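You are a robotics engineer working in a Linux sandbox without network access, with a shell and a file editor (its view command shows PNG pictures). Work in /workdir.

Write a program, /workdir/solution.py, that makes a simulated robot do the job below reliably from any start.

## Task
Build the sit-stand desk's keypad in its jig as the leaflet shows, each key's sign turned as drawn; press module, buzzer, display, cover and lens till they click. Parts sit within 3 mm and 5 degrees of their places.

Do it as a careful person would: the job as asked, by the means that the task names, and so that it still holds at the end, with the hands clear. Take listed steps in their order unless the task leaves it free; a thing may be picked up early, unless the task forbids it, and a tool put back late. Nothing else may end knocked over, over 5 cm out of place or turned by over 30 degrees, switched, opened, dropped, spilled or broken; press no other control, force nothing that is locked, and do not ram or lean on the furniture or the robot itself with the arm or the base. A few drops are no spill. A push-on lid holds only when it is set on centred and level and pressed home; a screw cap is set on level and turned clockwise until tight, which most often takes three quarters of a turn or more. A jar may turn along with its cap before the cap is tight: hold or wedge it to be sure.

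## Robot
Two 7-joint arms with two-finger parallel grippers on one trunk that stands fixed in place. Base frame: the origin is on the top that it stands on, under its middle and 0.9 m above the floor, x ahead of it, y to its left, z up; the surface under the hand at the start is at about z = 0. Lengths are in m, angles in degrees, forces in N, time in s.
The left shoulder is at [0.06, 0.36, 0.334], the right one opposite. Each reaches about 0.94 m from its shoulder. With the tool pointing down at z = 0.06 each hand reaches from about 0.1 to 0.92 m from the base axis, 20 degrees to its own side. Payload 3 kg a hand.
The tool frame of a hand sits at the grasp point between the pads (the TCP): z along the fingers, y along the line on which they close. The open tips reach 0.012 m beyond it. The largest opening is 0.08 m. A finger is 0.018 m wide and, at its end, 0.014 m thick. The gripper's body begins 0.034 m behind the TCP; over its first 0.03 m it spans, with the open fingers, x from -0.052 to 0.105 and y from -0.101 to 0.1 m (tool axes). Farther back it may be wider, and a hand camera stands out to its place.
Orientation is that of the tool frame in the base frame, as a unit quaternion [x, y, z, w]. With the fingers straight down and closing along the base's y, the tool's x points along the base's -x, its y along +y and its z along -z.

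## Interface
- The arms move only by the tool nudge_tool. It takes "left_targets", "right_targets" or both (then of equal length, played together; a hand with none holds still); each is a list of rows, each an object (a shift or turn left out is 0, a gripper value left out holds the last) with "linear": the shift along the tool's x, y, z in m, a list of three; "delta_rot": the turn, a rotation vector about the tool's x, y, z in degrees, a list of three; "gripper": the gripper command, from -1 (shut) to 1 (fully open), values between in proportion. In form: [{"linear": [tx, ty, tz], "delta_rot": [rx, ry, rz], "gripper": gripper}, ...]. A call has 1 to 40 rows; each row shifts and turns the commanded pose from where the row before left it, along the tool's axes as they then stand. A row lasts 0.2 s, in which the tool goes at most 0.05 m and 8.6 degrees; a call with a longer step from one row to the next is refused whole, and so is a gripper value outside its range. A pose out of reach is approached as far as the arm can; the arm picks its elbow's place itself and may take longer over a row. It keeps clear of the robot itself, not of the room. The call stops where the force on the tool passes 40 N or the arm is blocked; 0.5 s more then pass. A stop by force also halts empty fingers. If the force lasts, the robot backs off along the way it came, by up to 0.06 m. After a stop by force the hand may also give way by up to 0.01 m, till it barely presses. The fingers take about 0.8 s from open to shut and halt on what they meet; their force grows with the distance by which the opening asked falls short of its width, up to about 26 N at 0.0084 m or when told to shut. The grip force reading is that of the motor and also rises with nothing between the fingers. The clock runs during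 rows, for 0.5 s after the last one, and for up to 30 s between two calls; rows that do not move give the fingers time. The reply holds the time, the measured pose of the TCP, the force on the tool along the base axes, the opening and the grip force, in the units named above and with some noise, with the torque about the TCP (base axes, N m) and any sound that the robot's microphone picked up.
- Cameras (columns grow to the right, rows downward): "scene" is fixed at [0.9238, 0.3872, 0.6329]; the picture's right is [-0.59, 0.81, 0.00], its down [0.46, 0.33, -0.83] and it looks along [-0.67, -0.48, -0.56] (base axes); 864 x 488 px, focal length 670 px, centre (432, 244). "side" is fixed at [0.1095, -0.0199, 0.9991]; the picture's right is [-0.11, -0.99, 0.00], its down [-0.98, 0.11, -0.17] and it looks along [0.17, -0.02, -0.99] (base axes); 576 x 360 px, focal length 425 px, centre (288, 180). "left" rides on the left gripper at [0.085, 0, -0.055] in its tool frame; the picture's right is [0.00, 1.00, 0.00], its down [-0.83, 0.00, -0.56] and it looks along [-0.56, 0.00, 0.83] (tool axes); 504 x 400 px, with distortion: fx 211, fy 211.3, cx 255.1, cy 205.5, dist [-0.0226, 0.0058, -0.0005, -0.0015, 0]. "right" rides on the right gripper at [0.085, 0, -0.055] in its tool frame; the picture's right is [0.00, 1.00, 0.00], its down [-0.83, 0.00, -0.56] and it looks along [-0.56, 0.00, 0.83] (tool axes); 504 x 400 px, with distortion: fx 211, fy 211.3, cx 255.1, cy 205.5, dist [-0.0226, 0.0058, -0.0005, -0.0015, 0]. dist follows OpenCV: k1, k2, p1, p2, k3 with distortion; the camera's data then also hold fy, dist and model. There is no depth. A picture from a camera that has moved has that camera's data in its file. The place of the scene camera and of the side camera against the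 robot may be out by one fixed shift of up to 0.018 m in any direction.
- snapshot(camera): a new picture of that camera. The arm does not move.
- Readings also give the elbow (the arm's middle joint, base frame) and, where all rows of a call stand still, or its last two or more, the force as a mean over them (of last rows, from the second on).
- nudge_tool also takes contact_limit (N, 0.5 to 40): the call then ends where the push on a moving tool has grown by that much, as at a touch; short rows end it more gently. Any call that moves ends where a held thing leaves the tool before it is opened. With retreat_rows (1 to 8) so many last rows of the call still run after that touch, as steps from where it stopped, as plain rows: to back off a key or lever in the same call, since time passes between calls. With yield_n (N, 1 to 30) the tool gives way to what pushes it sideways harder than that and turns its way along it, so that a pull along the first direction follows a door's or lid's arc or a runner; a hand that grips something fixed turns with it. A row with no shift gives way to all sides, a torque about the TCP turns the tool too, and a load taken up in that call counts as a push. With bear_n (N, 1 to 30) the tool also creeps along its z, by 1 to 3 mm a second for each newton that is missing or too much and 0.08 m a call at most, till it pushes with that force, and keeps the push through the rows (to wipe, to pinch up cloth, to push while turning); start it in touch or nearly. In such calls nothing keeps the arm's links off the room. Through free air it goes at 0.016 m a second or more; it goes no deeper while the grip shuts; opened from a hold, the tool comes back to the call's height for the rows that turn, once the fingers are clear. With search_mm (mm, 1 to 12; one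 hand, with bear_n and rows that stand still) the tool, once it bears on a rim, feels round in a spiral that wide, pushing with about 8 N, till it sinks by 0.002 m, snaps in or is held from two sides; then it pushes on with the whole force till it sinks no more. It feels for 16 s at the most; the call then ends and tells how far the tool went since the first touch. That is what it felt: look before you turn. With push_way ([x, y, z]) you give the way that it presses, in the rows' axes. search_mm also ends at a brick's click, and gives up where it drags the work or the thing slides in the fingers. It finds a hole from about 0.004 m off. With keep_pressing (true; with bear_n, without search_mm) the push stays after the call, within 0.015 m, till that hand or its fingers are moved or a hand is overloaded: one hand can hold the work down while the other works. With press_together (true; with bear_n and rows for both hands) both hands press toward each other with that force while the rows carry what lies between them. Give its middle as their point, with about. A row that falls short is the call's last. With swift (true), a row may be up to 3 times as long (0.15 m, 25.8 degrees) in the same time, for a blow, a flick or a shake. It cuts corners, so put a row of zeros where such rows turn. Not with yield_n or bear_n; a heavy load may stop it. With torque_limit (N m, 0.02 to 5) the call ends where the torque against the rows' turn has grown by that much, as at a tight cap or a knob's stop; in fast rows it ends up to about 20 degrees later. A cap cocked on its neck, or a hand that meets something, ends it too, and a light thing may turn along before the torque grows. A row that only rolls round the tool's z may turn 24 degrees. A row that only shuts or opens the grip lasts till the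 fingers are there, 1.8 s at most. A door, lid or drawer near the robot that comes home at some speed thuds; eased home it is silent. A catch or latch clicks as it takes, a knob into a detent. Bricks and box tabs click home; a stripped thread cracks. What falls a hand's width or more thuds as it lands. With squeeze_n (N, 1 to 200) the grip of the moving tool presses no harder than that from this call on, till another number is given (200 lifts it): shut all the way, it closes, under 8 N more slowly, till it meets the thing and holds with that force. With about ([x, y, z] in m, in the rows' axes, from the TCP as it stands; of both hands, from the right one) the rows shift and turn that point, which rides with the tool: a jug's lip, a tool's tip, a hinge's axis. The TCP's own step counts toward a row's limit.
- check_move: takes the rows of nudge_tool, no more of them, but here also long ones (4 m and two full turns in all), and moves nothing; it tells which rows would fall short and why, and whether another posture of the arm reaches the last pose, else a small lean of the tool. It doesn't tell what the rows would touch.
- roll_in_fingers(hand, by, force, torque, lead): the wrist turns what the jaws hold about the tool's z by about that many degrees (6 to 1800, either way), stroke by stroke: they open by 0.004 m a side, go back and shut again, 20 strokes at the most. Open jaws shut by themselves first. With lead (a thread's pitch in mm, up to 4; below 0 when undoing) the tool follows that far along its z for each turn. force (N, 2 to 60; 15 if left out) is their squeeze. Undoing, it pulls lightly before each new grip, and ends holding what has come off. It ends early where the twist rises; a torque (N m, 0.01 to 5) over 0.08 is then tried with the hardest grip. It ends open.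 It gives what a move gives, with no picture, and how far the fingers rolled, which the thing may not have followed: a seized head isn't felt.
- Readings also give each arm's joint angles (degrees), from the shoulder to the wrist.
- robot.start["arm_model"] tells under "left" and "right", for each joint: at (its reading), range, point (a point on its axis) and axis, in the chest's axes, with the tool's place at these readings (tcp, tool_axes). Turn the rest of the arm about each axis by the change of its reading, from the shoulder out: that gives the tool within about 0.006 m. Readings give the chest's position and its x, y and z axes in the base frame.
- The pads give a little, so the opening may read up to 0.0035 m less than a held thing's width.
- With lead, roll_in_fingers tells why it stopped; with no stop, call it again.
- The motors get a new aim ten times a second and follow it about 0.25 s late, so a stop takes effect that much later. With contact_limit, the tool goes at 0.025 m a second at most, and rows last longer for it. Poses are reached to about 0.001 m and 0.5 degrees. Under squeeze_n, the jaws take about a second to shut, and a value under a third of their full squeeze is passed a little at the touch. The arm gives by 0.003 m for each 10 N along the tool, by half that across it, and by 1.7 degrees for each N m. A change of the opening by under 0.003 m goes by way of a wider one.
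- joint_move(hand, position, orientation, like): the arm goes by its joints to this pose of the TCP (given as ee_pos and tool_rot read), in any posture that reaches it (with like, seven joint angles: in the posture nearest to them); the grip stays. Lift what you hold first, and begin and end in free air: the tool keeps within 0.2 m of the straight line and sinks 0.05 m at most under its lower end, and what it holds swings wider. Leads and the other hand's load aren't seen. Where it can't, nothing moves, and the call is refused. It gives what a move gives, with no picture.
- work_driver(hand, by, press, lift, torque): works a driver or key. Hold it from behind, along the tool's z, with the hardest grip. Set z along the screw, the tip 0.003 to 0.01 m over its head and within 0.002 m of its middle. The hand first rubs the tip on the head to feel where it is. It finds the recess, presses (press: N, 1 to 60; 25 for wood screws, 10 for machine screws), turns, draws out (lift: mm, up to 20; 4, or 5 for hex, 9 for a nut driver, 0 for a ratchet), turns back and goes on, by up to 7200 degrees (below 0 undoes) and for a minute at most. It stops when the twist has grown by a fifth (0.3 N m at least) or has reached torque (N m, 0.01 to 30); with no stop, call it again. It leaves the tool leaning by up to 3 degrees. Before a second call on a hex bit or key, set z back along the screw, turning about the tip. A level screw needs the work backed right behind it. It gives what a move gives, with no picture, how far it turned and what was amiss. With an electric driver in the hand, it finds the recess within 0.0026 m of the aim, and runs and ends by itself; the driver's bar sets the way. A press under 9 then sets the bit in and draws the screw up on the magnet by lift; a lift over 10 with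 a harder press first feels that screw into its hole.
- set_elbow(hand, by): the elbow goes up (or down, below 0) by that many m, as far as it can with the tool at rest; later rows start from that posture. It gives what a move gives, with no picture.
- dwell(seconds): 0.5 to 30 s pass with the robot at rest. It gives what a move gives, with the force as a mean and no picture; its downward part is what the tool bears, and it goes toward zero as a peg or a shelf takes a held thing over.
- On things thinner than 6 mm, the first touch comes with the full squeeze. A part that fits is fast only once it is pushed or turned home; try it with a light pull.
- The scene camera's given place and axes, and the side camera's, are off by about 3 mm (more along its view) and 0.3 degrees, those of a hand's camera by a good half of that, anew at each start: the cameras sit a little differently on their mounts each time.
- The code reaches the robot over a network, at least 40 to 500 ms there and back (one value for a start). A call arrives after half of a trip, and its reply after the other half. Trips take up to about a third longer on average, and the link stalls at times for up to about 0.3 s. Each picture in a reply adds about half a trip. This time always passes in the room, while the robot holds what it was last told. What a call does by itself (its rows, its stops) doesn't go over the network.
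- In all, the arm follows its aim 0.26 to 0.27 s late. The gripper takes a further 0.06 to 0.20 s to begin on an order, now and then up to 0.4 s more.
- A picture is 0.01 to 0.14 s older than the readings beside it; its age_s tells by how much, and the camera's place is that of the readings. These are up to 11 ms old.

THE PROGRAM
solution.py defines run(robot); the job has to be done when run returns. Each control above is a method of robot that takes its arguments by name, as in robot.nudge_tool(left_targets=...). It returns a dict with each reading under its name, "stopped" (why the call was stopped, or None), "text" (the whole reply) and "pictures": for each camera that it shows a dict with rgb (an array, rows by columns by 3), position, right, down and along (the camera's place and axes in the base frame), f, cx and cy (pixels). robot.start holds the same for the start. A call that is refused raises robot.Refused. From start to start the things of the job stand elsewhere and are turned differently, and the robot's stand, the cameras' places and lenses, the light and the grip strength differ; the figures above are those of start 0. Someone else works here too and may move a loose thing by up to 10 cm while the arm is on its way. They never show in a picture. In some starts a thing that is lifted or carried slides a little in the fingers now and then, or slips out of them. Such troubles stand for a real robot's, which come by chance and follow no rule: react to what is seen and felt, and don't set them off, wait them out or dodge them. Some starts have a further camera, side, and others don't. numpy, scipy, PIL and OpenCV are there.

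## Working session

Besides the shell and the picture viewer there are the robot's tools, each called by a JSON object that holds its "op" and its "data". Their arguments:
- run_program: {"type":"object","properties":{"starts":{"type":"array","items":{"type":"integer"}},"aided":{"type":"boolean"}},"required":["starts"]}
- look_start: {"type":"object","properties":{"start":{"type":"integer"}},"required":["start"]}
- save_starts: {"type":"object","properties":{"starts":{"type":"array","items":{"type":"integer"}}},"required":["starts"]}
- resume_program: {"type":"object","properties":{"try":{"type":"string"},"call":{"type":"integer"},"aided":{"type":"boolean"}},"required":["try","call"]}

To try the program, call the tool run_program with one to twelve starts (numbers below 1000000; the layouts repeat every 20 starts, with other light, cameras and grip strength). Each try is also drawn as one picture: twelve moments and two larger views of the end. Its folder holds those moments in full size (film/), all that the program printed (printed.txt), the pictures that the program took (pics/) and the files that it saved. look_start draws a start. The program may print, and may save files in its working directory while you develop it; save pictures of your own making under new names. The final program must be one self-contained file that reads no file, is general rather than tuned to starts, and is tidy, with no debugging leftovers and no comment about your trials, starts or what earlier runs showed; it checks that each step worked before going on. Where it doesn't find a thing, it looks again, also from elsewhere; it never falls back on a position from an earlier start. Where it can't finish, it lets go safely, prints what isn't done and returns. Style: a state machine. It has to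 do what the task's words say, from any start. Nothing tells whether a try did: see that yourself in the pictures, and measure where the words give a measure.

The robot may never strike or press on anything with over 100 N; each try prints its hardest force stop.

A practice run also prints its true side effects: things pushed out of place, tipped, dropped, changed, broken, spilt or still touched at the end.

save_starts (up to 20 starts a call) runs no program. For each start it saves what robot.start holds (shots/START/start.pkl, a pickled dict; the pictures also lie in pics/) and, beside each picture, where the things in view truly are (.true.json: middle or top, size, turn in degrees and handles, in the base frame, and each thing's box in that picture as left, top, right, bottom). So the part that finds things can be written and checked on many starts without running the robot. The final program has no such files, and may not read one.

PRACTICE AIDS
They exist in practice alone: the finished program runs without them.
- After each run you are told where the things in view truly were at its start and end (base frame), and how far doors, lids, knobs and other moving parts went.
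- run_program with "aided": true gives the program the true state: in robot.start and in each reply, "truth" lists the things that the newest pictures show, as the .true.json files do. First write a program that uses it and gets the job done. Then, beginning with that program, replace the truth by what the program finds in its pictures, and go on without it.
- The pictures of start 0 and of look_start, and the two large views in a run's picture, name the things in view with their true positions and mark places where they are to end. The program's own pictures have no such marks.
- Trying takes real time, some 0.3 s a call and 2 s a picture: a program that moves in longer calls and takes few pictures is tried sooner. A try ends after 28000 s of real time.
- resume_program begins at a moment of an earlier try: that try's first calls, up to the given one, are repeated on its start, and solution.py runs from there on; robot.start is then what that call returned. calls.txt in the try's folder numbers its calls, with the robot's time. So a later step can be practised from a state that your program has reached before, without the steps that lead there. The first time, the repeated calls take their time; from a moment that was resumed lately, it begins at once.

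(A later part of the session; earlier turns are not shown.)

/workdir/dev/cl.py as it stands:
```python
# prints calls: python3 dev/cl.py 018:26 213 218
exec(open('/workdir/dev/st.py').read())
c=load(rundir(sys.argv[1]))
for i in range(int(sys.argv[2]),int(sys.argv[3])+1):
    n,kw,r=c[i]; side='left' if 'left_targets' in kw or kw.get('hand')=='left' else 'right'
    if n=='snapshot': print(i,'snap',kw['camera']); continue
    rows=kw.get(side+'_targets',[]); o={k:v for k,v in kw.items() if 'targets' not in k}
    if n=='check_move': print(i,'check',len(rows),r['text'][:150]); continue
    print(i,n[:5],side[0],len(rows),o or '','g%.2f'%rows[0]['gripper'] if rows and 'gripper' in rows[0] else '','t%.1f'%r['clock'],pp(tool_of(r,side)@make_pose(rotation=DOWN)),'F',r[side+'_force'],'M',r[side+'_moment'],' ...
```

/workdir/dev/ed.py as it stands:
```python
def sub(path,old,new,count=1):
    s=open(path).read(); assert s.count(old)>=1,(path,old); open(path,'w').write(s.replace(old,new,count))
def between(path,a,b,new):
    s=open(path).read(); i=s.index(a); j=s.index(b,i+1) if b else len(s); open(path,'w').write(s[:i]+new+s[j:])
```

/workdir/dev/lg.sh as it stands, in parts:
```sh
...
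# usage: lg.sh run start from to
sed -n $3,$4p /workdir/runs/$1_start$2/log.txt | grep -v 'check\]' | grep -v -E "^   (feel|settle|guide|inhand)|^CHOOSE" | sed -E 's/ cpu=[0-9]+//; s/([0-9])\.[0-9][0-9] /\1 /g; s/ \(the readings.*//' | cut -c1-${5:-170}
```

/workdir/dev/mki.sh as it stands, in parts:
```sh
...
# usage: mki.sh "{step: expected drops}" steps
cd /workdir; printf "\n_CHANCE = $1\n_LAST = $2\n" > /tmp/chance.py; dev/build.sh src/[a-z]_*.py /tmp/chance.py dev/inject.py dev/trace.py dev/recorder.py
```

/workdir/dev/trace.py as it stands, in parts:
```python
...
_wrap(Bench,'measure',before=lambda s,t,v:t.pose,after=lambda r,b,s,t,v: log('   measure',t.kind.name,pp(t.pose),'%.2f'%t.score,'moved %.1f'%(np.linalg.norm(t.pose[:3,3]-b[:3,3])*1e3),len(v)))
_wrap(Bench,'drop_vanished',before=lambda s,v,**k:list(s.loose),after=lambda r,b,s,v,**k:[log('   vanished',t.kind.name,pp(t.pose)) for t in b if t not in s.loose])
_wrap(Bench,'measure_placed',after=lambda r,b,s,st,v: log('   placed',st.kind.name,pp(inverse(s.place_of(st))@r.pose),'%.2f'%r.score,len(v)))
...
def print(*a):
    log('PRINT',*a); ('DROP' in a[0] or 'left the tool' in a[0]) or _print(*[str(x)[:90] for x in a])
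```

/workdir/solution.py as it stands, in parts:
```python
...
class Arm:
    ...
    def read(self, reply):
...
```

```bash
cd /workdir; cp final_045.py solution.py; python3 dev/summ.py 046 | cut -c1-900
```

```text
== 046_start213 real s 553 cpu s 75 calls 294
  survey 130, board/r 134 c52 [L21 INSPE13 RECOV12 L42:<lambda>() got an unexpected keyword argument 'b; L64:<lambda>() got an unexpected keyword argument 'b; L86:<lambda>() got an unexpected keyword argument 'b; L108:<lambda>() got an unexpected keyword argument 'b; L130:<lambda>() got an unexpected keyword argument 'b]
== 046_start215 real s 613 cpu s 93 calls 332
  survey 133, board/l 190 [L20 SEARC1 INSPE13 RECOV12 L40:<lambda>() got an unexpected keyword argument 'b; L58:<lambda>() got an unexpected keyword argument 'b; L76:<lambda>() got an unexpected keyword argument 'b; L94:<lambda>() got an unexpected keyword argument 'b; L112:<lambda>() got an unexpected keyword argument 'b]
== 046_start224 real s 493 cpu s 78 calls 258
  survey 134, board/r 116 [L21 INSPE13 RECOV12 L38:<lambda>() got an unexpected keyword argument 'b; L56:<lambda>() got an unexpected keyword argument 'b; L74:<lambda>() got an unexpected keyword argument 'b; L92:<lambda>() got an unexpected keyword argument 'b; L110:<lambda>() got an unexpected keyword argument 'b]
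== 046_start227 real s 513 cpu s 75 calls 258
  survey 122, board/r 109 [L21 INSPE13 RECOV12 L38:<lambda>() got an unexpected keyword argument 'b; L56:<lambda>() got an unexpected keyword argument 'b; L74:<lambda>() got an unexpected keyword argument 'b; L92:<lambda>() got an unexpected keyword argument 'b; L110:<lambda>() got an unexpected keyword argument 'b]
== 046_start236 real s 512 cpu s 74 calls 250
  survey 120, board/r 109 [L21 INSPE13 RECOV12 L38:<lambda>() got an unexpected keyword argument 'b; L56:<lambda>() got an unexpected keyword argument 'b; L74:<lambda>() got an unexpected keyword argument 'b; L92:<lambda>() got an unexpected keyword argument 'b; L110:<lambda>() got an unexpected keyword argument 'b]
== 046_start237 real s 544 cpu s 78 calls 258
  survey 158, board/r 145 [L21 INSPE13 RECOV12 L38:<lambda>() got an unexpected keyword argument 'b; L56:<lambda>() got an unexpected keyword argument 'b; L74:<lambda>() got an unexpected keyword argument 'b; L92:<lambda>() got an unexpected keyword argument 'b; L110:<lambda>() got an unexpected keyword argument 'b]
== 046_start242 real s 562 cpu s 91 calls 350
  survey 208 [L1 SURVE2 RECOV1 L5:stopped in row 18 (left hand): the arm was block], board/l 118 [L27 INSPE13 RECOV12 L44:<lambda>() got an unexpected keyword argument 'b; L62:<lambda>() got an unexpected keyword argument 'b; L80:<lambda>() got an unexpected keyword argument 'b; L98:<lambda>() got an unexpected keyword argument 'b; L116:<lambda>() got an unexpected keyword argument 'b]
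== 046_start250 real s 489 cpu s 75 calls 255
  survey 130, board/r 108 [L21 INSPE13 RECOV12 L38:<lambda>() got an unexpected keyword argument 'b; L56:<lambda>() got an unexpected keyword argument 'b; L74:<lambda>() got an unexpected keyword argument 'b; L92:<lambda>() got an unexpected keyword argument 'b; L110:<lambda>() got an unexpected keyword argument 'b]
== 046_start253 real s 571 cpu s 73 calls 242
  survey 137, board/r 164 [L21 INSPE13 RECOV12 L38:<lambda>() got an unexpected keyword argument 'b; L56:<lambda>() got an unexpected keyword argument 'b; L74:<lambda>() got an unexpected keyword argument 'b; L92:<lambda>() got an unexpected keyword argument 'b; L110:<lambda>() got an unexpected keyword argument 'b]
== 046_start273 real s 490 cpu s 69 calls 243
  survey 120, board/r 146 [L21 INSPE13 RECOV12 L39:<lambda>() got an unexpected keyword argument 'b; L57:<lambda>() got an unexpected keyword argument 'b; L75:<lambda>() got an unexpected keyword argument 'b; L93:<lambda>() got an unexpected keyword argument 'b; L111:<lambda>() got an unexpected keyword argument 'b]
```

```bash
cd /workdir; cmp solution.py final_045.py && echo "solution.py is the final file"; diff -r src src_045 && echo "src unchanged"
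python3 - <<'EOF'
exec(open('/workdir/dev/ed.py').read())
sub('dev/trace.py',"before=lambda s,v:list(s.loose),after=lambda r,b,s,v:[","before=lambda s,v,**k:list(s.loose),after=lambda r,b,s,v,**k:[")
EOF
grep -n "drop_vanished" dev/trace.py | cut -c1-160; sed -n 1,12p runs/046_start242/log.txt | cut -c1-200; python3 dev/cl.py 046:242 8 60 | grep -B3 -A3 "stopped in" | cut -c1-210
```

```text
solution.py is the final file
src unchanged
30:_wrap(Bench,'drop_vanished',before=lambda s,v,**k:list(s.loose),after=lambda r,b,s,v,**k:[log('   vanished',t.kind.name,pp(t.pose)) for t in b if t not in s.
CLEAR_VIEW #0 t=0 cpu=1 right 
FIND_LEAFLET #2 t=9.3 cpu=1 left 
SURVEY #10 t=16.9 cpu=1 right 
   [95 nudge] left hand out of reach, approached as far as the arm can: row 17 (row 17: the arm would meet the robot's body; short by 0.006 m and 0.0 degrees) | stopped in row 18 (left hand): the arm 
PRINT keypad: stopped in row 18 (left hand): the arm was blocked (arm near the robot's body); the commanded pose is now the measured one
RECOVER #95 t=87.6 cpu=14 left 
SURVEY #96 t=88.8 cpu=14 left 
   [113 check] left hand would fall short: row 5 (row 5: the arm would meet the other arm; short by 0.011 m and 0.0 degrees; another posture of t
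   [114 check] left hand would fall short: row 12 (row 12: the arm would meet the other arm; short by 0.023 m and 0.0 degrees; another posture of
   jig 199.88 99.66 15.79 -0.10 -0.01 -89.90 [-0.1608, 0.2602, -0.3428, 0.1441, 0.0934, 0.0332, -0.0542]
   jig 199.91 99.60 16.02 -0.02 -0.07 -89.40 [0.931, 1.13, -0.5092, -0.1006, 0.4517, -0.5166, -0.0355]
   found key frame 312.43 146.19 9.16 -0.00 -0.00 92.89 0.76
```

```bash
cd /workdir; grep -v 'check\]' runs/046_start213/log.txt | sed -E 's/ cpu=[0-9]+//' | sed -n 1,28p | cut -c1-130; cat dev/cams.py | head -5; python3 - <<'EOF'
import re
L=[l.split() for l in open('/workdir/runs/045_start213/calls.txt')]
t=[float(l[1]) for l in L]
print([(L[i][0],round(t[i]-t[i-1])) for i in range(1,len(t)) if t[i]-t[i-1]>15])
EOF
```

```text
CLEAR_VIEW #0 t=0 right 
FIND_LEAFLET #2 t=9.2 left 
SURVEY #10 t=18.1 right 
   jig 199.98 150.12 16.00 0.01 -0.00 -90.21 [-0.7143, 1.5719, -3.1395, -0.1505, 0.0166, 0.005, -0.0225]
   jig 200.03 149.98 15.72 0.03 -0.06 -89.99 [1.11, 0.9126, -7.007, -0.0353, 0.0051, 0.016, -0.1143]
   found key frame 289.79 185.13 9.28 -0.00 0.00 89.82 0.83
   found circuit board 379.88 285.13 17.17 -0.00 -0.00 -90.15 0.82
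   found cover 379.84 15.15 9.13 0.09 0.02 -90.03 0.73
   found key dome 119.56 114.22 9.97 139.63 103.72 73.23 0.76
   found lens 289.81 -111.93 16.94 0.00 -0.00 89.60 0.75
   found key dome 170.11 444.93 9.09 0.00 0.00 -0.00 0.73
   found key dome 121.40 63.47 9.66 13.91 172.71 170.75 0.71
   found key dome 182.08 351.60 9.26 0.00 0.00 -0.00 0.68
   found stand key 190.79 -95.93 8.91 0.00 -0.00 -14.74 0.67
   found sit key 205.86 4.33 9.06 0.00 -0.00 117.23 0.65
   found display 301.21 452.81 9.10 -0.00 -0.00 128.83 0.61
   found arrow key 374.90 156.32 9.30 -0.00 -0.00 -83.60 0.76
   found radio module 156.20 299.44 9.18 0.00 -0.00 35.01 0.70
   found arrow key 243.70 -129.01 9.09 -0.00 0.00 55.50 0.70
   found buzzer 225.15 354.56 9.12 0.00 -0.00 0.00 0.72
NEXT_STEP #110 t=130.1 right 
CHOOSE_GRASP #110 t=130.1 right circuit board
   plan right circuit board direct cost 1.2 open 64 grasp 379.88 285.13 28.17 -0.00 -0.00 89.85
INSPECT #112 t=130.1 right circuit board
   measure circuit board 380.16 284.97 17.02 0.01 0.00 -90.01 0.85 moved 0.4 2
EXC Traceback (most recent call last):
  File "solution.py", line 2335, in g
    try: r=f(*a,**k)
exec(open('/workdir/dev/st.py').read())
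import re
def stats(views):
    G=[];R=[];N=[]
    for v in views:
[('111', 30), ('150', 25), ('167', 29), ('187', 21), ('194', 30), ('215', 20), ('225', 30), ('248', 29), ('254', 30), ('266', 30), ('283', 24), ('294', 23), ('741', 30), ('751', 30), ('759', 31)]
```

```bash
cd /workdir && ls -la solution.py final_045.py && cmp solution.py final_045.py && echo same && wc -l solution.py && ls runs | tail -5 && grep -n "open(\|imwrite\|pickle\|truth" solution.py | head
```

```text
-rw-r--r-- 1 agent agent 115473 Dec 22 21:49 final_045.py
-rw-r--r-- 1 agent agent 115473 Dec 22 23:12 solution.py
same
2326 solution.py
046_start237
046_start242
046_start250
046_start253
046_start273
```

{"op": "run_program", "data": {"starts": [300,301,303,304,305,306,307,308,311,313,302,316], "aided": false}}

```text
start 300: the program ran to its end; ended at 1083 s after 925 calls; force stops 0; side effects: none; picture: runs/047_start300/film.png
truly, at the start (base frame, m): circuit board middle [0.43, 0.085, 0.019], turned -90.0 degrees; key dome middle [0.428, -0.05, 0.013], turned -112.0 degrees; key dome middle [0.367, 0.257, 0.013], turned 53.0 degrees; key dome middle [0.262, 0.181, 0.013], turned 91.0 degrees; key dome middle [0.305, 0.059, 0.013], turned -161.0 degrees; key frame middle [0.214, 0.258, 0.013], turned -15.0 degrees; arrow keycap middle [0.327, -0.077, 0.016], turned -171.0 degrees; arrow keycap middle [0.2, -0.346, 0.016], turned -29.0 degrees; sit keycap middle [0.341, -0.143, 0.016], turned 82.0 degrees; stand keycap middle [0.358, -0.005, 0.016], turned 141.0 degrees; radio module middle [0.336, 0.106, 0.013], turned -151.0 degrees; buzzer middle [0.368, 0.151, 0.013], turned -95.0 degrees; height display middle [0.284, 0.107, 0.013], turned -11.0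 degrees; keypad cover middle [0.453, -0.18, 0.015], turned 87.0 degrees; display lens middle [0.34, -0.312, 0.019], turned -90.0 degrees; keypad leaflet middle [0.626, -0.059, 0.133], turned -94.0 degrees
truly, at the end (base frame, m): circuit board middle [0.25, -0.049, 0.017], turned -90.0 degrees; key dome middle [0.25, -0.061, 0.021], turned -113.0 degrees; key dome middle [0.249, -0.095, 0.021], turned 52.0 degrees; key dome middle [0.25, -0.13, 0.021], turned 136.0 degrees; key dome middle [0.25, -0.028, 0.021], turned -102.0 degrees; key frame middle [0.25, -0.078, 0.021], turned -90.0 degrees; arrow keycap middle [0.25, -0.028, 0.03], turned -90.0 degrees; arrow keycap middle [0.25, -0.062, 0.03], turned 90.0 degrees; sit keycap middle [0.25, -0.096, 0.03], turned -90.0 degrees; stand keycap middle [0.25, -0.129, 0.03], turned -90.0 degrees; radio module middle [0.235, 0.04, 0.021], turned -90.0 degrees; height display middle [0.26, 0.019, 0.021], turned -90.0 degrees; keypad cover middle [0.25, -0.05, 0.023], turned -91.0 degrees; display lens middle [0.261, 0.018, 0.031], turned -91.0 degrees; sponge middle [0.43, 0.41, 0.016]; blue microfibre cloth middle [0.609, -0.55, 0.009]
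truly, parts that move: spray bottle trigger turns from 0 (shut) to 20 (open) degrees: -0 at the start, -0 to -0 on the way, -0 at the end
circuit board: stopped in row 7 (right hand): the held thing left the tool; the commanded pose is now the measured one
circuit board: stopped in row 7 (right hand): the held thing left the tool; the commanded pose is now the measured one
The keypad is built.

start 301: the program ran to its end; ended at 813 s after 785 calls; force stops 0; side effects: none; picture: runs/047_start301/film.png
truly, at the start (base frame, m): circuit board middle [0.43, 0.185, 0.019], turned -90.0 degrees; key dome middle [0.239, 0.281, 0.013], turned 90.0 degrees; key dome middle [0.389, 0.057, 0.013], turned -119.0 degrees; key dome middle [0.374, 0.006, 0.013], turned -109.0 degrees; key dome middle [0.337, 0.246, 0.013], turned 18.0 degrees; key frame middle [0.245, 0.359, 0.013], turned -174.0 degrees; arrow keycap middle [0.353, -0.052, 0.016], turned -42.0 degrees; arrow keycap middle [0.265, -0.31, 0.008], turned -172.0 degrees; sit keycap middle [0.428, 0.052, 0.016], turned -103.0 degrees; stand keycap middle [0.371, -0.112, 0.016], turned 26.0 degrees; radio module middle [0.339, 0.107, 0.013], turned 54.0 degrees; buzzer middle [0.325, 0.045, 0.013], turned 61.0 degrees; height display middle [0.29, -0.084, 0.013], turned -5.0 degrees; keypad cover middle [0.43, -0.085, 0.015], turned -90.0 degrees; display lens middle [0.34, -0.212, 0.019], turned -90.0 degrees; spray bottle trigger middle [0.73, 0.375, 0.225], turned to -0.0 degrees (shut 0.0, open 20.0)
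truly, at the end (base frame, m): circuit board middle [0.251, 0.05, 0.017], turned -90.0 degrees; key dome middle [0.251, -0.03, 0.021], turned 76.0 degrees; key dome middle [0.251, 0.038, 0.021], turned -164.0 degrees; key dome middle [0.252, 0.072, 0.021], turned -169.0 degrees; key dome middle [0.251, 0.005, 0.021], turned 16.0 degrees; key frame middle [0.251, 0.022, 0.021], turned 90.0 degrees; arrow keycap middle [0.251, 0.072, 0.03], turned -90.0 degrees; arrow keycap middle [0.251, 0.038, 0.03], turned 90.0 degrees; sit keycap middle [0.251, 0.005, 0.03], turned -90.0 degrees; stand keycap middle [0.25, -0.029, 0.03], turned -90.0 degrees; radio module middle [0.236, 0.139, 0.021], turned 90.0 degrees; height display middle [0.261, 0.118, 0.021], turned 90.0 degrees; keypad cover middle [0.25, 0.05, 0.023], turned -90.0 degrees; display lens middle [0.261, 0.118, 0.031], turned -91.0 degrees; sponge middle [0.43, 0.51, 0.016]; blue microfibre cloth middle [0.609, -0.45, 0.009]
truly, parts that move: spray bottle trigger turns from 0 (shut) to 20 (open) degrees: -0 at the start, -0 to -0 on the way, -0 at the end
arrow key: the fingers met something on the way down
stand key: the fingers did not close on it
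The keypad is built.

start 303: the program ran to its end; ended at 968 s after 860 calls; force stops 0; side effects: none; picture: runs/047_start303/film.png
truly, at the start (base frame, m): circuit board middle [0.43, 0.185, 0.019], turned -90.0 degrees; key dome middle [0.316, 0.346, 0.013], turned 17.0 degrees; key dome middle [0.198, 0.29, 0.013], turned 20.0 degrees; key dome middle [0.358, 0.322, 0.013], turned -6.0 degrees; key dome middle [0.216, 0.203, 0.013], turned -14.0 degrees; key frame middle [0.331, 0.059, 0.013], turned -84.0 degrees; arrow keycap middle [0.359, -0.063, 0.016], turned 19.0 degrees; arrow keycap middle [0.243, -0.186, 0.016], turned -34.0 degrees; sit keycap middle [0.357, -0.156, 0.016], turned 152.0 degrees; stand keycap middle [0.38, -0.301, 0.008], turned 65.0 degrees; radio module middle [0.39, 0.328, 0.013], turned 58.0 degrees; buzzer middle [0.271, 0.321, 0.013], turned -55.0 degrees; height display middle [0.281, 0.191, 0.013], turned 37.0 degrees; keypad cover middle [0.43, -0.085, 0.015], turned -90.0 degrees; display lens middle [0.34, -0.212, 0.019], turned -90.0 degrees; spray bottle trigger middle [0.699, 0.339, 0.225], turned to -0.0 degrees (shut 0.0, open 20.0)
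truly, at the end (base frame, m): circuit board middle [0.251, 0.05, 0.017], turned -90.0 degrees; key dome middle [0.25, 0.004, 0.021], turned 61.0 degrees; key dome middle [0.251, -0.03, 0.021], turned -26.0 degrees; key dome middle [0.251, 0.072, 0.021], turned -96.0 degrees; key dome middle [0.251, 0.038, 0.021], turned -30.0 degrees; key frame middle [0.251, 0.021, 0.021], turned -90.0 degrees; arrow keycap middle [0.25, 0.072, 0.03], turned -90.0 degrees; arrow keycap middle [0.251, 0.038, 0.03], turned 90.0 degrees; sit keycap middle [0.251, 0.004, 0.03], turned -90.0 degrees; stand keycap middle [0.251, -0.03, 0.03], turned -89.0 degrees; radio module middle [0.236, 0.139, 0.021], turned 90.0 degrees; buzzer middle [0.236, 0.107, 0.021], turned -55.0 degrees; height display middle [0.26, 0.118, 0.021], turned 91.0 degrees; keypad cover middle [0.25, 0.05, 0.023], turned -89.0 degrees; display lens middle [0.259, 0.118, 0.031], turned -89.0 degrees; sponge middle [0.43, 0.51, 0.016]
truly, parts that move: spray bottle trigger turns from 0 (shut) to 20 (open) degrees: -0 at the start, -0 to -0 on the way, -0 at the end
key dome: the fingers did not close on it
The keypad is built.

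start 304: the program ran to its end; ended at 1083 s after 930 calls; force stops 1, the hardest at 40 N; side effects: none; picture: runs/047_start304/film.png
truly, at the start (base frame, m): circuit board middle [0.43, 0.185, 0.019], turned -90.0 degrees; key dome middle [0.485, 0.055, 0.005], turned 66.0 degrees; key dome middle [0.328, 0.373, 0.008], turned 175.0 degrees; key dome middle [0.311, 0.316, 0.013], turned 12.0 degrees; key dome middle [0.199, 0.191, 0.013], turned 62.0 degrees; key frame middle [0.339, 0.051, 0.013], turned 113.0 degrees; arrow keycap middle [0.277, -0.365, 0.008], turned -51.0 degrees; arrow keycap middle [0.358, -0.072, 0.016], turned -56.0 degrees; sit keycap middle [0.332, -0.144, 0.016], turned -178.0 degrees; stand keycap middle [0.27, -0.274, 0.013], turned -121.0 degrees; radio module middle [0.309, 0.175, 0.013], turned -16.0 degrees; buzzer middle [0.494, 0.127, 0.005], turned -168.0 degrees; height display middle [0.372, 0.369, 0.011], turned -94.0 degrees; keypad cover middle [0.443, -0.096, 0.015], turned 89.0 degrees; display lens middle [0.34, -0.212, 0.019], turned -90.0 degrees; keypad leaflet middle [0.624, 0.075, 0.133], turned -92.0 degrees
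truly, at the end (base frame, m): circuit board middle [0.25, 0.051, 0.017], turned -90.0 degrees; key dome middle [0.25, 0.005, 0.021], turned 155.0 degrees; key dome middle [0.249, -0.029, 0.021], turned -93.0 degrees; key dome middle [0.25, 0.038, 0.021], turned 11.0 degrees; key dome middle [0.25, 0.072, 0.021], turned -29.0 degrees; key frame middle [0.249, 0.022, 0.021], turned -90.0 degrees; arrow keycap middle [0.249, 0.039, 0.03], turned 90.0 degrees; arrow keycap middle [0.249, 0.073, 0.03], turned -90.0 degrees; sit keycap middle [0.249, 0.005, 0.03], turned -90.0 degrees; stand keycap middle [0.249, -0.029, 0.03], turned -90.0 degrees; radio module middle [0.235, 0.14, 0.021], turned -90.0 degrees; height display middle [0.26, 0.119, 0.021], turned 90.0 degrees; keypad cover middle [0.25, 0.05, 0.023], turned -90.0 degrees; display lens middle [0.259, 0.118, 0.031], turned -90.0 degrees; sponge middle [0.43, 0.51, 0.016]; blue microfibre cloth middle [0.609, -0.45, 0.009]
truly, parts that move: spray bottle trigger turns from 0 (shut) to 20 (open) degrees: -0 at the start, -0 to -0 on the way, -0 at the end
circuit board: stopped in row 7 (right hand): the held thing left the tool; the commanded pose is now the measured one
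key frame: stopped in row 7 (left hand): the held thing left the tool; the commanded pose is now the measured one
The keypad is built.

start 305: the program ran to its end; ended at 977 s after 788 calls; force stops 0; side effects: none; picture: runs/047_start305/film.png
truly, at the start (base frame, m): circuit board middle [0.43, 0.185, 0.019], turned -90.0 degrees; key dome middle [0.204, 0.194, 0.013], turned 24.0 degrees; key dome middle [0.389, 0.358, 0.013], turned 143.0 degrees; key dome middle [0.334, 0.373, 0.008], turned 176.0 degrees; key dome middle [0.487, 0.233, 0.005], turned -4.0 degrees; key frame middle [0.342, 0.106, 0.013], turned -72.0 degrees; arrow keycap middle [0.344, -0.034, 0.016], turned -127.0 degrees; arrow keycap middle [0.276, -0.185, 0.016], turned 10.0 degrees; sit keycap middle [0.222, -0.269, 0.014], turned 72.0 degrees; stand keycap middle [0.305, -0.308, 0.008], turned -161.0 degrees; radio module middle [0.488, 0.201, 0.005], turned 59.0 degrees; buzzer middle [0.34, 0.24, 0.013], turned 48.0 degrees; height display middle [0.4, 0.315, 0.013], turned -175.0 degrees; keypad cover middle [0.44, -0.148, 0.015], turned -100.0 degrees; display lens middle [0.34, -0.212, 0.019], turned -90.0 degrees; spray bottle trigger middle [0.703, 0.368, 0.225], turned to -0.0 degrees (shut 0.0, open 20.0)
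truly, at the end (base frame, m): circuit board middle [0.251, 0.05, 0.017], turned -90.0 degrees; key dome middle [0.251, 0.072, 0.021], turned -51.0 degrees; key dome middle [0.251, 0.004, 0.021], turned 143.0 degrees; key dome middle [0.251, -0.03, 0.021], turned -93.0 degrees; key dome middle [0.251, 0.038, 0.021], turned -95.0 degrees; key frame middle [0.251, 0.022, 0.021], turned -90.0 degrees; arrow keycap middle [0.251, 0.073, 0.03], turned -90.0 degrees; arrow keycap middle [0.251, 0.039, 0.03], turned 90.0 degrees; sit keycap middle [0.25, 0.005, 0.03], turned -90.0 degrees; stand keycap middle [0.25, -0.029, 0.03], turned -90.0 degrees; radio module middle [0.236, 0.139, 0.021], turned -90.0 degrees; height display middle [0.261, 0.118, 0.021], turned -90.0 degrees; keypad cover middle [0.25, 0.05, 0.023], turned -90.0 degrees; display lens middle [0.26, 0.118, 0.031], turned -90.0 degrees; sponge middle [0.43, 0.51, 0.016]
truly, parts that move: spray bottle trigger turns from 0 (shut) to 20 (open) degrees: -0 at the start, -0 to -0 on the way, -0 at the end
The keypad is built.

start 306: the program ran to its end; ended at 843 s after 723 calls; force stops 0; side effects: none; picture: runs/047_start306/film.png
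truly, at the start (base frame, m): circuit board middle [0.43, 0.085, 0.019], turned -90.0 degrees; key dome middle [0.205, 0.174, 0.013], turned 43.0 degrees; key dome middle [0.342, 0.33, 0.005], turned 96.0 degrees; key dome middle [0.383, 0.205, 0.013], turned 71.0 degrees; key dome middle [0.304, 0.227, 0.013], turned 160.0 degrees; key frame middle [0.355, 0.036, 0.013], turned -85.0 degrees; arrow keycap middle [0.432, -0.338, 0.016], turned 27.0 degrees; arrow keycap middle [0.295, -0.285, 0.016], turned 97.0 degrees; sit keycap middle [0.331, -0.201, 0.016], turned -117.0 degrees; stand keycap middle [0.348, -0.439, 0.008], turned 126.0 degrees; radio module middle [0.375, -0.141, 0.013], turned 121.0 degrees; buzzer middle [0.484, 0.109, 0.005], turned 85.0 degrees; height display middle [0.201, 0.246, 0.013], turned -120.0 degrees; keypad cover middle [0.43, -0.185, 0.015], turned -90.0 degrees; display lens middle [0.34, -0.312, 0.019], turned -90.0 degrees; spray bottle trigger middle [0.671, 0.258, 0.225], turned to -0.0 degrees (shut 0.0, open 20.0)
truly, at the end (base frame, m): circuit board middle [0.25, -0.051, 0.017], turned -90.0 degrees; key dome middle [0.25, -0.028, 0.021], turned -33.0 degrees; key dome middle [0.249, -0.131, 0.021], turned 96.0 degrees; key dome middle [0.25, -0.096, 0.021], turned 71.0 degrees; key dome middle [0.25, -0.063, 0.021], turned 159.0 degrees; key frame middle [0.249, -0.079, 0.021], turned -91.0 degrees; arrow keycap middle [0.25, -0.029, 0.03], turned -91.0 degrees; arrow keycap middle [0.249, -0.063, 0.03], turned 89.0 degrees; sit keycap middle [0.249, -0.097, 0.03], turned -91.0 degrees; stand keycap middle [0.249, -0.13, 0.03], turned -91.0 degrees; radio module middle [0.236, 0.038, 0.021], turned -90.0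 degrees; buzzer middle [0.236, 0.006, 0.021], turned -6.0 degrees; height display middle [0.26, 0.017, 0.021], turned -90.0 degrees; keypad cover middle [0.25, -0.05, 0.023], turned -91.0 degrees; display lens middle [0.26, 0.018, 0.031], turned -90.0 degrees; sponge middle [0.43, 0.41, 0.016]
truly, parts that move: spray bottle trigger turns from 0 (shut) to 20 (open) degrees: -0 at the start, -0 to -0 on the way, -0 at the end
The keypad is built.

start 307: the program ran to its end; ended at 925 s after 753 calls; force stops 0; side effects: none; picture: runs/047_start307/film.png
truly, at the start (base frame, m): circuit board middle [0.43, 0.185, 0.019], turned -90.0 degrees; key dome middle [0.3, 0.326, 0.013], turned -1.0 degrees; key dome middle [0.23, 0.3, 0.013], turned 38.0 degrees; key dome middle [0.335, -0.039, 0.013], turned -34.0 degrees; key dome middle [0.186, 0.233, 0.008], turned 90.0 degrees; key frame middle [0.354, 0.171, 0.013], turned -90.0 degrees; arrow keycap middle [0.252, -0.312, 0.008], turned 136.0 degrees; arrow keycap middle [0.216, -0.266, 0.015], turned 161.0 degrees; sit keycap middle [0.26, -0.195, 0.016], turned 103.0 degrees; stand keycap middle [0.365, -0.123, 0.016], turned -40.0 degrees; radio module middle [0.267, 0.351, 0.013], turned 152.0 degrees; buzzer middle [0.355, 0.293, 0.013], turned 46.0 degrees; height display middle [0.339, 0.378, 0.009], turned 19.0 degrees; keypad cover middle [0.43, -0.085, 0.015], turned -90.0 degrees; display lens middle [0.34, -0.212, 0.019], turned -90.0 degrees; spray bottle trigger middle [0.707, 0.34, 0.225], turned to -0.0 degrees (shut 0.0, open 20.0)
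truly, at the end (base frame, m): circuit board middle [0.25, 0.051, 0.017], turned -90.0 degrees; key dome middle [0.25, 0.038, 0.021], turned 29.0 degrees; key dome middle [0.25, 0.004, 0.021], turned 8.0 degrees; key dome middle [0.25, 0.073, 0.021], turned 11.0 degrees; key dome middle [0.249, -0.03, 0.021], turned 169.0 degrees; key frame middle [0.25, 0.021, 0.021], turned -90.0 degrees; arrow keycap middle [0.249, 0.072, 0.03], turned -90.0 degrees; arrow keycap middle [0.25, 0.038, 0.03], turned 90.0 degrees; sit keycap middle [0.249, 0.004, 0.03], turned -90.0 degrees; stand keycap middle [0.249, -0.03, 0.03], turned -90.0 degrees; radio module middle [0.236, 0.14, 0.021], turned 90.0 degrees; buzzer middle [0.236, 0.108, 0.021], turned 45.0 degrees; height display middle [0.26, 0.119, 0.021], turned -90.0 degrees; keypad cover middle [0.25, 0.05, 0.023], turned -90.0 degrees; display lens middle [0.26, 0.118, 0.031], turned -90.0 degrees; sponge middle [0.43, 0.51, 0.016]
truly, parts that move: spray bottle trigger turns from 0 (shut) to 20 (open) degrees: -0 at the start, -0 to -0 on the way, -0 at the end
The keypad is built.

start 308: the program ran to its end; ended at 898 s after 788 calls; force stops 0; side effects: none; picture: runs/047_start308/film.png
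truly, at the start (base frame, m): circuit board middle [0.43, 0.085, 0.019], turned -90.0 degrees; key dome middle [0.457, 0.213, 0.013], turned -174.0 degrees; key dome middle [0.199, -0.063, 0.013], turned 103.0 degrees; key dome middle [0.305, -0.185, 0.013], turned -25.0 degrees; key dome middle [0.348, 0.23, 0.013], turned -56.0 degrees; key frame middle [0.34, -0.015, 0.013], turned -90.0 degrees; arrow keycap middle [0.394, -0.318, 0.016], turned -75.0 degrees; arrow keycap middle [0.229, -0.191, 0.016], turned -102.0 degrees; sit keycap middle [0.314, -0.143, 0.016], turned 27.0 degrees; stand keycap middle [0.214, -0.234, 0.016], turned -90.0 degrees; radio module middle [0.362, -0.151, 0.013], turned 16.0 degrees; buzzer middle [0.196, 0.177, 0.013], turned 38.0 degrees; height display middle [0.298, 0.275, 0.01], turned 55.0 degrees; keypad cover middle [0.422, -0.147, 0.015], turned 93.0 degrees; display lens middle [0.34, -0.312, 0.019], turned -90.0 degrees; spray bottle trigger middle [0.741, 0.254, 0.225], turned to -0.0 degrees (shut 0.0, open 20.0)
truly, at the end (base frame, m): circuit board middle [0.25, -0.051, 0.017], turned -90.0 degrees; key dome middle [0.25, -0.131, 0.021], turned 95.0 degrees; key dome middle [0.25, -0.029, 0.021], turned 11.0 degrees; key dome middle [0.25, -0.063, 0.021], turned -26.0 degrees; key dome middle [0.25, -0.097, 0.021], turned -57.0 degrees; key frame middle [0.25, -0.08, 0.021], turned -90.0 degrees; arrow keycap middle [0.25, -0.062, 0.03], turned 90.0 degrees; arrow keycap middle [0.25, -0.028, 0.03], turned -90.0 degrees; sit keycap middle [0.25, -0.096, 0.03], turned -90.0 degrees; stand keycap middle [0.25, -0.131, 0.03], turned -90.0 degrees; radio module middle [0.237, 0.038, 0.021], turned 90.0 degrees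; height display middle [0.261, 0.017, 0.021], turned 90.0 degrees; keypad cover middle [0.25, -0.05, 0.023], turned -90.0 degrees; display lens middle [0.26, 0.018, 0.031], turned -90.0 degrees; sponge middle [0.43, 0.41, 0.016]
truly, parts that move: spray bottle trigger turns from 0 (shut) to 20 (open) degrees: -0 at the start, -0 to -0 on the way, -0 at the end
The keypad is built.

start 311: the program ran to its end; ended at 855 s after 781 calls; force stops 0; side effects: none; picture: runs/047_start311/film.png
truly, at the start (base frame, m): circuit board middle [0.43, 0.085, 0.019], turned -90.0 degrees; key dome middle [0.222, 0.204, 0.013], turned 178.0 degrees; key dome middle [0.343, -0.106, 0.013], turned -127.0 degrees; key dome middle [0.406, -0.051, 0.013], turned 105.0 degrees; key dome middle [0.359, 0.122, 0.013], turned -64.0 degrees; key frame middle [0.34, -0.015, 0.013], turned -90.0 degrees; arrow keycap middle [0.293, -0.321, 0.016], turned 91.0 degrees; arrow keycap middle [0.188, -0.312, 0.014], turned -19.0 degrees; sit keycap middle [0.414, -0.32, 0.016], turned -157.0 degrees; stand keycap middle [0.301, -0.226, 0.016], turned -166.0 degrees; radio module middle [0.229, 0.239, 0.013], turned 162.0 degrees; buzzer middle [0.306, 0.146, 0.013], turned -77.0 degrees; height display middle [0.22, 0.329, 0.005], turned -18.0 degrees; keypad cover middle [0.43, -0.185, 0.015], turned -90.0 degrees; display lens middle [0.34, -0.312, 0.019], turned -90.0 degrees; spray bottle trigger middle [0.684, 0.307, 0.225], turned to -0.0 degrees (shut 0.0, open 20.0)
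truly, at the end (base frame, m): circuit board middle [0.25, -0.049, 0.017], turned -90.0 degrees; key dome middle [0.25, -0.129, 0.021], turned 176.0 degrees; key dome middle [0.25, -0.061, 0.021], turned -127.0 degrees; key dome middle [0.25, -0.027, 0.021], turned 45.0 degrees; key dome middle [0.25, -0.095, 0.021], turned -65.0 degrees; key frame middle [0.25, -0.078, 0.021], turned -90.0 degrees; arrow keycap middle [0.25, -0.027, 0.03], turned -90.0 degrees; arrow keycap middle [0.25, -0.061, 0.03], turned 90.0 degrees; sit keycap middle [0.25, -0.095, 0.03], turned -90.0 degrees; stand keycap middle [0.25, -0.129, 0.03], turned -90.0 degrees; radio module middle [0.235, 0.04, 0.021], turned 90.0 degrees; height display middle [0.26, 0.019, 0.021], turned 90.0 degrees; keypad cover middle [0.25, -0.05, 0.023], turned -90.0 degrees; display lens middle [0.26, 0.018, 0.031], turned -90.0 degrees; sponge middle [0.43, 0.41, 0.016]
truly, parts that move: spray bottle trigger turns from 0 (shut) to 20 (open) degrees: -0 at the start, -0 to -0 on the way, -0 at the end
cover: it has slid in the fingers
The keypad is built.

start 313: the program ran to its end; ended at 2056 s after 1216 calls; force stops 0; side effects: none; picture: runs/047_start313/film.png
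truly, at the start (base frame, m): circuit board middle [0.38, 0.285, 0.019], turned -90.0 degrees; key dome middle [0.122, 0.063, 0.005], turned -59.0 degrees; key dome middle [0.17, 0.444, 0.013], turned 48.0 degrees; key dome middle [0.12, 0.113, 0.005], turned -105.0 degrees; key dome middle [0.182, 0.351, 0.013], turned -90.0 degrees; key frame middle [0.29, 0.185, 0.013], turned -90.0 degrees; arrow keycap middle [0.375, 0.156, 0.016], turned -84.0 degrees; arrow keycap middle [0.244, -0.129, 0.016], turned 54.0 degrees; sit keycap middle [0.206, 0.004, 0.016], turned 116.0 degrees; stand keycap middle [0.191, -0.096, 0.016], turned -15.0 degrees; radio module middle [0.156, 0.299, 0.013], turned -146.0 degrees; buzzer middle [0.225, 0.354, 0.013], turned -75.0 degrees; height display middle [0.301, 0.453, 0.013], turned 128.0 degrees; keypad cover middle [0.38, 0.015, 0.015], turned -90.0 degrees; display lens middle [0.29, -0.112, 0.019], turned -90.0 degrees; keypad leaflet middle [0.583, 0.145, 0.133], turned -101.0 degrees
truly, at the end (base frame, m): circuit board middle [0.2, 0.151, 0.017], turned -90.0 degrees; key dome middle [0.2, 0.071, 0.021], turned 116.0 degrees; key dome middle [0.2, 0.173, 0.021], turned -57.0 degrees; key dome middle [0.2, 0.139, 0.021], turned -163.0 degrees; key frame middle [0.2, 0.122, 0.021], turned -90.0 degrees; arrow keycap middle [0.2, 0.173, 0.03], turned -90.0 degrees; arrow keycap middle [0.2, 0.139, 0.03], turned 90.0 degrees; sit keycap middle [0.2, 0.105, 0.03], turned -90.0 degrees; stand keycap middle [0.2, 0.07, 0.03], turned -90.0 degrees; radio module middle [0.186, 0.24, 0.021], turned 89.0 degrees; buzzer middle [0.186, 0.208, 0.021], turned -121.0 degrees; height display middle [0.21, 0.219, 0.021], turned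 90.0 degrees; keypad cover middle [0.2, 0.151, 0.023], turned -90.0 degrees; display lens middle [0.21, 0.218, 0.031], turned -90.0 degrees; blue microfibre cloth middle [0.559, -0.35, 0.009]
truly, parts that move: spray bottle trigger turns from 0 (shut) to 20 (open) degrees: -0 at the start, -0 to -0 on the way, -0 at the end
radio module: the fingers did not close on it
display: stopped in row 10 (right hand): the held thing left the tool; the commanded pose is now the measured one
key dome: there is no way to take it
The keypad is built.

start 302: the program ran to its end; ended at 1225 s after 992 calls; force stops 0; side effects: none; picture: runs/047_start302/film.png
truly, at the start (base frame, m): circuit board middle [0.38, 0.235, 0.019], turned -90.0 degrees; key dome middle [0.333, 0.448, 0.005], turned 134.0 degrees; key dome middle [0.45, 0.312, 0.005], turned -81.0 degrees; key dome middle [0.149, 0.058, 0.013], turned -95.0 degrees; key dome middle [0.224, 0.349, 0.013], turned -51.0 degrees; key frame middle [0.312, 0.146, 0.013], turned -88.0 degrees; arrow keycap middle [0.433, 0.092, 0.014], turned -77.0 degrees; arrow keycap middle [0.203, -0.136, 0.016], turned -179.0 degrees; sit keycap middle [0.244, -0.158, 0.016], turned 94.0 degrees; stand keycap middle [0.302, -0.054, 0.016], turned -180.0 degrees; radio module middle [0.271, 0.401, 0.013], turned 32.0 degrees; buzzer middle [0.292, 0.285, 0.013], turned 61.0 degrees; height display middle [0.313, 0.337, 0.013], turned 129.0 degrees; keypad cover middle [0.376, -0.137, 0.015], turned -82.0 degrees; display lens middle [0.29, -0.162, 0.019], turned -90.0 degrees; spray bottle trigger middle [0.662, 0.408, 0.225], turned to -0.0 degrees (shut 0.0, open 20.0)
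truly, at the end (base frame, m): circuit board middle [0.2, 0.101, 0.017], turned -90.0 degrees; key dome middle [0.2, 0.089, 0.021], turned 62.0 degrees; key dome middle [0.2, 0.021, 0.021], turned 1.0 degrees; key dome middle [0.2, 0.123, 0.021], turned 161.0 degrees; key dome middle [0.2, 0.055, 0.021], turned -96.0 degrees; key frame middle [0.2, 0.072, 0.021], turned -90.0 degrees; arrow keycap middle [0.201, 0.089, 0.03], turned 90.0 degrees; arrow keycap middle [0.201, 0.123, 0.03], turned -90.0 degrees; sit keycap middle [0.2, 0.055, 0.03], turned -90.0 degrees; stand keycap middle [0.2, 0.021, 0.03], turned -90.0 degrees; radio module middle [0.186, 0.19, 0.021], turned 91.0 degrees; buzzer middle [0.186, 0.158, 0.021], turned 58.0 degrees; height display middle [0.21, 0.169, 0.021], turned -90.0 degrees; keypad cover middle [0.201, 0.1, 0.023], turned -90.0 degrees; display lens middle [0.211, 0.168, 0.031], turned -90.0 degrees; blue microfibre cloth middle [0.559, -0.4, 0.009]
truly, parts that move: spray bottle trigger turns from 0 (shut) to 20 (open) degrees: -0 at the start, -0 to -0 on the way, -0 at the end
key dome: stopped in row 14 (left hand): the held thing left the tool; the commanded pose is now the measured one
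key frame: it has slid in the fingers
The keypad is built.

start 316: the program ran to its end; ended at 1270 s after 891 calls; force stops 0; side effects: none; picture: runs/047_start316/film.png
truly, at the start (base frame, m): circuit board middle [0.38, 0.135, 0.019], turned -90.0 degrees; key dome middle [0.312, 0.203, 0.013], turned -121.0 degrees; key dome middle [0.438, 0.029, 0.008], turned -86.0 degrees; key dome middle [0.307, 0.115, 0.013], turned -152.0 degrees; key dome middle [0.203, 0.268, 0.013], turned 81.0 degrees; key frame middle [0.29, -0.048, 0.013], turned 114.0 degrees; arrow keycap middle [0.291, -0.207, 0.016], turned -172.0 degrees; arrow keycap middle [0.304, -0.325, 0.013], turned 30.0 degrees; sit keycap middle [0.332, -0.268, 0.016], turned 74.0 degrees; stand keycap middle [0.247, -0.287, 0.016], turned 11.0 degrees; radio module middle [0.183, 0.172, 0.013], turned -99.0 degrees; buzzer middle [0.164, 0.279, 0.013], turned 177.0 degrees; height display middle [0.311, 0.304, 0.013], turned 172.0 degrees; keypad cover middle [0.38, -0.135, 0.015], turned -90.0 degrees; display lens middle [0.29, -0.262, 0.019], turned -90.0 degrees; spray bottle trigger middle [0.664, 0.302, 0.225], turned to -0.0 degrees (shut 0.0, open 20.0)
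truly, at the end (base frame, m): circuit board middle [0.2, 0.0, 0.017], turned -90.0 degrees; key dome middle [0.2, -0.012, 0.021], turned -121.0 degrees; key dome middle [0.2, 0.022, 0.021], turned 131.0 degrees; key dome middle [0.2, -0.046, 0.021], turned 66.0 degrees; key frame middle [0.2, -0.029, 0.021], turned 90.0 degrees; arrow keycap middle [0.2, 0.023, 0.03], turned -90.0 degrees; arrow keycap middle [0.2, -0.011, 0.03], turned 90.0 degrees; sit keycap middle [0.2, -0.045, 0.03], turned -90.0 degrees; stand keycap middle [0.2, -0.08, 0.03], turned -90.0 degrees; radio module middle [0.186, 0.089, 0.021], turned -90.0 degrees; height display middle [0.21, 0.068, 0.021], turned -90.0 degrees; keypad cover middle [0.2, 0.0, 0.023], turned -90.0 degrees; display lens middle [0.21, 0.068, 0.031], turned -90.0 degrees; sponge middle [0.38, 0.46, 0.016]
truly, parts that move: spray bottle trigger turns from 0 (shut) to 20 (open) degrees: -0 at the start, -0 to -0 on the way, -0 at the end
lens: stopped in row 10 (left hand): the held thing left the tool; the commanded pose is now the measured one
The keypad is built.
```

```bash
cd /workdir && cmp solution.py final_045.py && echo same && python3 dev/ver.py 047; ls -la v/ver.png; python3 dev/summ.py 047 2>&1 | tail -40; cat dev/ver.py | head -60
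```

```text
same
-rw-r--r-- 1 agent agent 3313595 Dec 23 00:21 v/ver.png
Traceback (most recent call last):
  File "/workdir/dev/summ.py", line 5, in <module>
    L=open(d+'/log.txt').read().split('\n'); print('==',d.split('/')[-1],L[-2] if len(L)>1 else '')
      ~~~~^^^^^^^^^^^^^^
FileNotFoundError: [Errno 2] No such file or directory: '/workdir/runs/047_start300/log.txt'
# rectified strips of the keypad before the frame, before the cover and at the end: python3 dev/ver.py 045 -> v/ver.png
import sys,glob,json,re,cv2,numpy as np
def jig_of(s):
    import pickle
    l=s%20
    if l in(2,10): return .2,.1
    if l==13: return .2,.15
    if l==16: return .2,0
    return .25,(-.05 if l in(0,6,8,11,12,15,17) else .05)
def strip(f,j,z):
    m=json.load(open(f[:-3]+'json')); im=cv2.imread(f); R=np.array([m['right'],m['down'],m['along']])
    ys=j[1]+np.linspace(.115,-.115,500); xs=j[0]+np.linspace(.034,-.034,148)
    P=np.stack(np.broadcast_arrays(xs[:,None],ys[None],z),-1).reshape(-1,3)
    K=np.array([[m['f'],0,m['cx']],[0,m.get('fy',m['f']),m['cy']],[0,0,1]])
    p=cv2.projectPoints((P-m['position'])@R.T,np.zeros(3),np.zeros(3),K,np.array(m['dist'],float))[0].reshape(148,500,2).astype(np.float32)
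    o=cv2.remap(im,p[...,0],p[...,1],cv2.INTER_CUBIC); o=np.clip(o*(190/np.percentile(o,97)),0,255).astype(np.uint8)
    cv2.putText(o,re.search(r'start(\d+)',f)[1]+':'+f.split('/')[-1].split('_')[0],(2,12),0,.45,(0,255,255),1); return o
rows=[]
for d in [d for a in sys.argv[1:] for d in sorted(glob.glob(f'/workdir/runs/{a}*'))]:
    j=jig_of(int(d.split('start')[1])); fs=sorted(glob.glob(d+'/pics/*[tt].png'),key=lambda f:int(f.split('/')[-1].split('_')[0]))
    ms=[json.load(open(f[:-3]+'json')) for f in fs]
    def aim(m,z): p=np.array(m['position']); a=np.array(m['along']); return (p+a*(z-p[2])/a[2])[:2]
    rev=[f for f,m in zip(fs,ms) if m['along'][2]<0 and min(np.linalg.norm(aim(m,z)-[j[0],j[1]-.029]) for z in(.017,.022))<.007 and m['position'][2]<.17]
    steep=[f for f in rev if json.load(open(f[:-3]+'json'))['along'][2]<-.995] or rev
    n=lambda f:int(f.split('/')[-1].split('_')[0])
    first=[f for f in steep if n(f)<n(steep[0])+60][-1] if steep else fs[-1]
    rows.append(np.hstack([strip(first,j,.022),strip(steep[-1] if steep else fs[-1],j,.035),strip(fs[-1],j,.033)]))
cv2.imwrite('/workdir/v/ver.png',np.vstack(rows))
```

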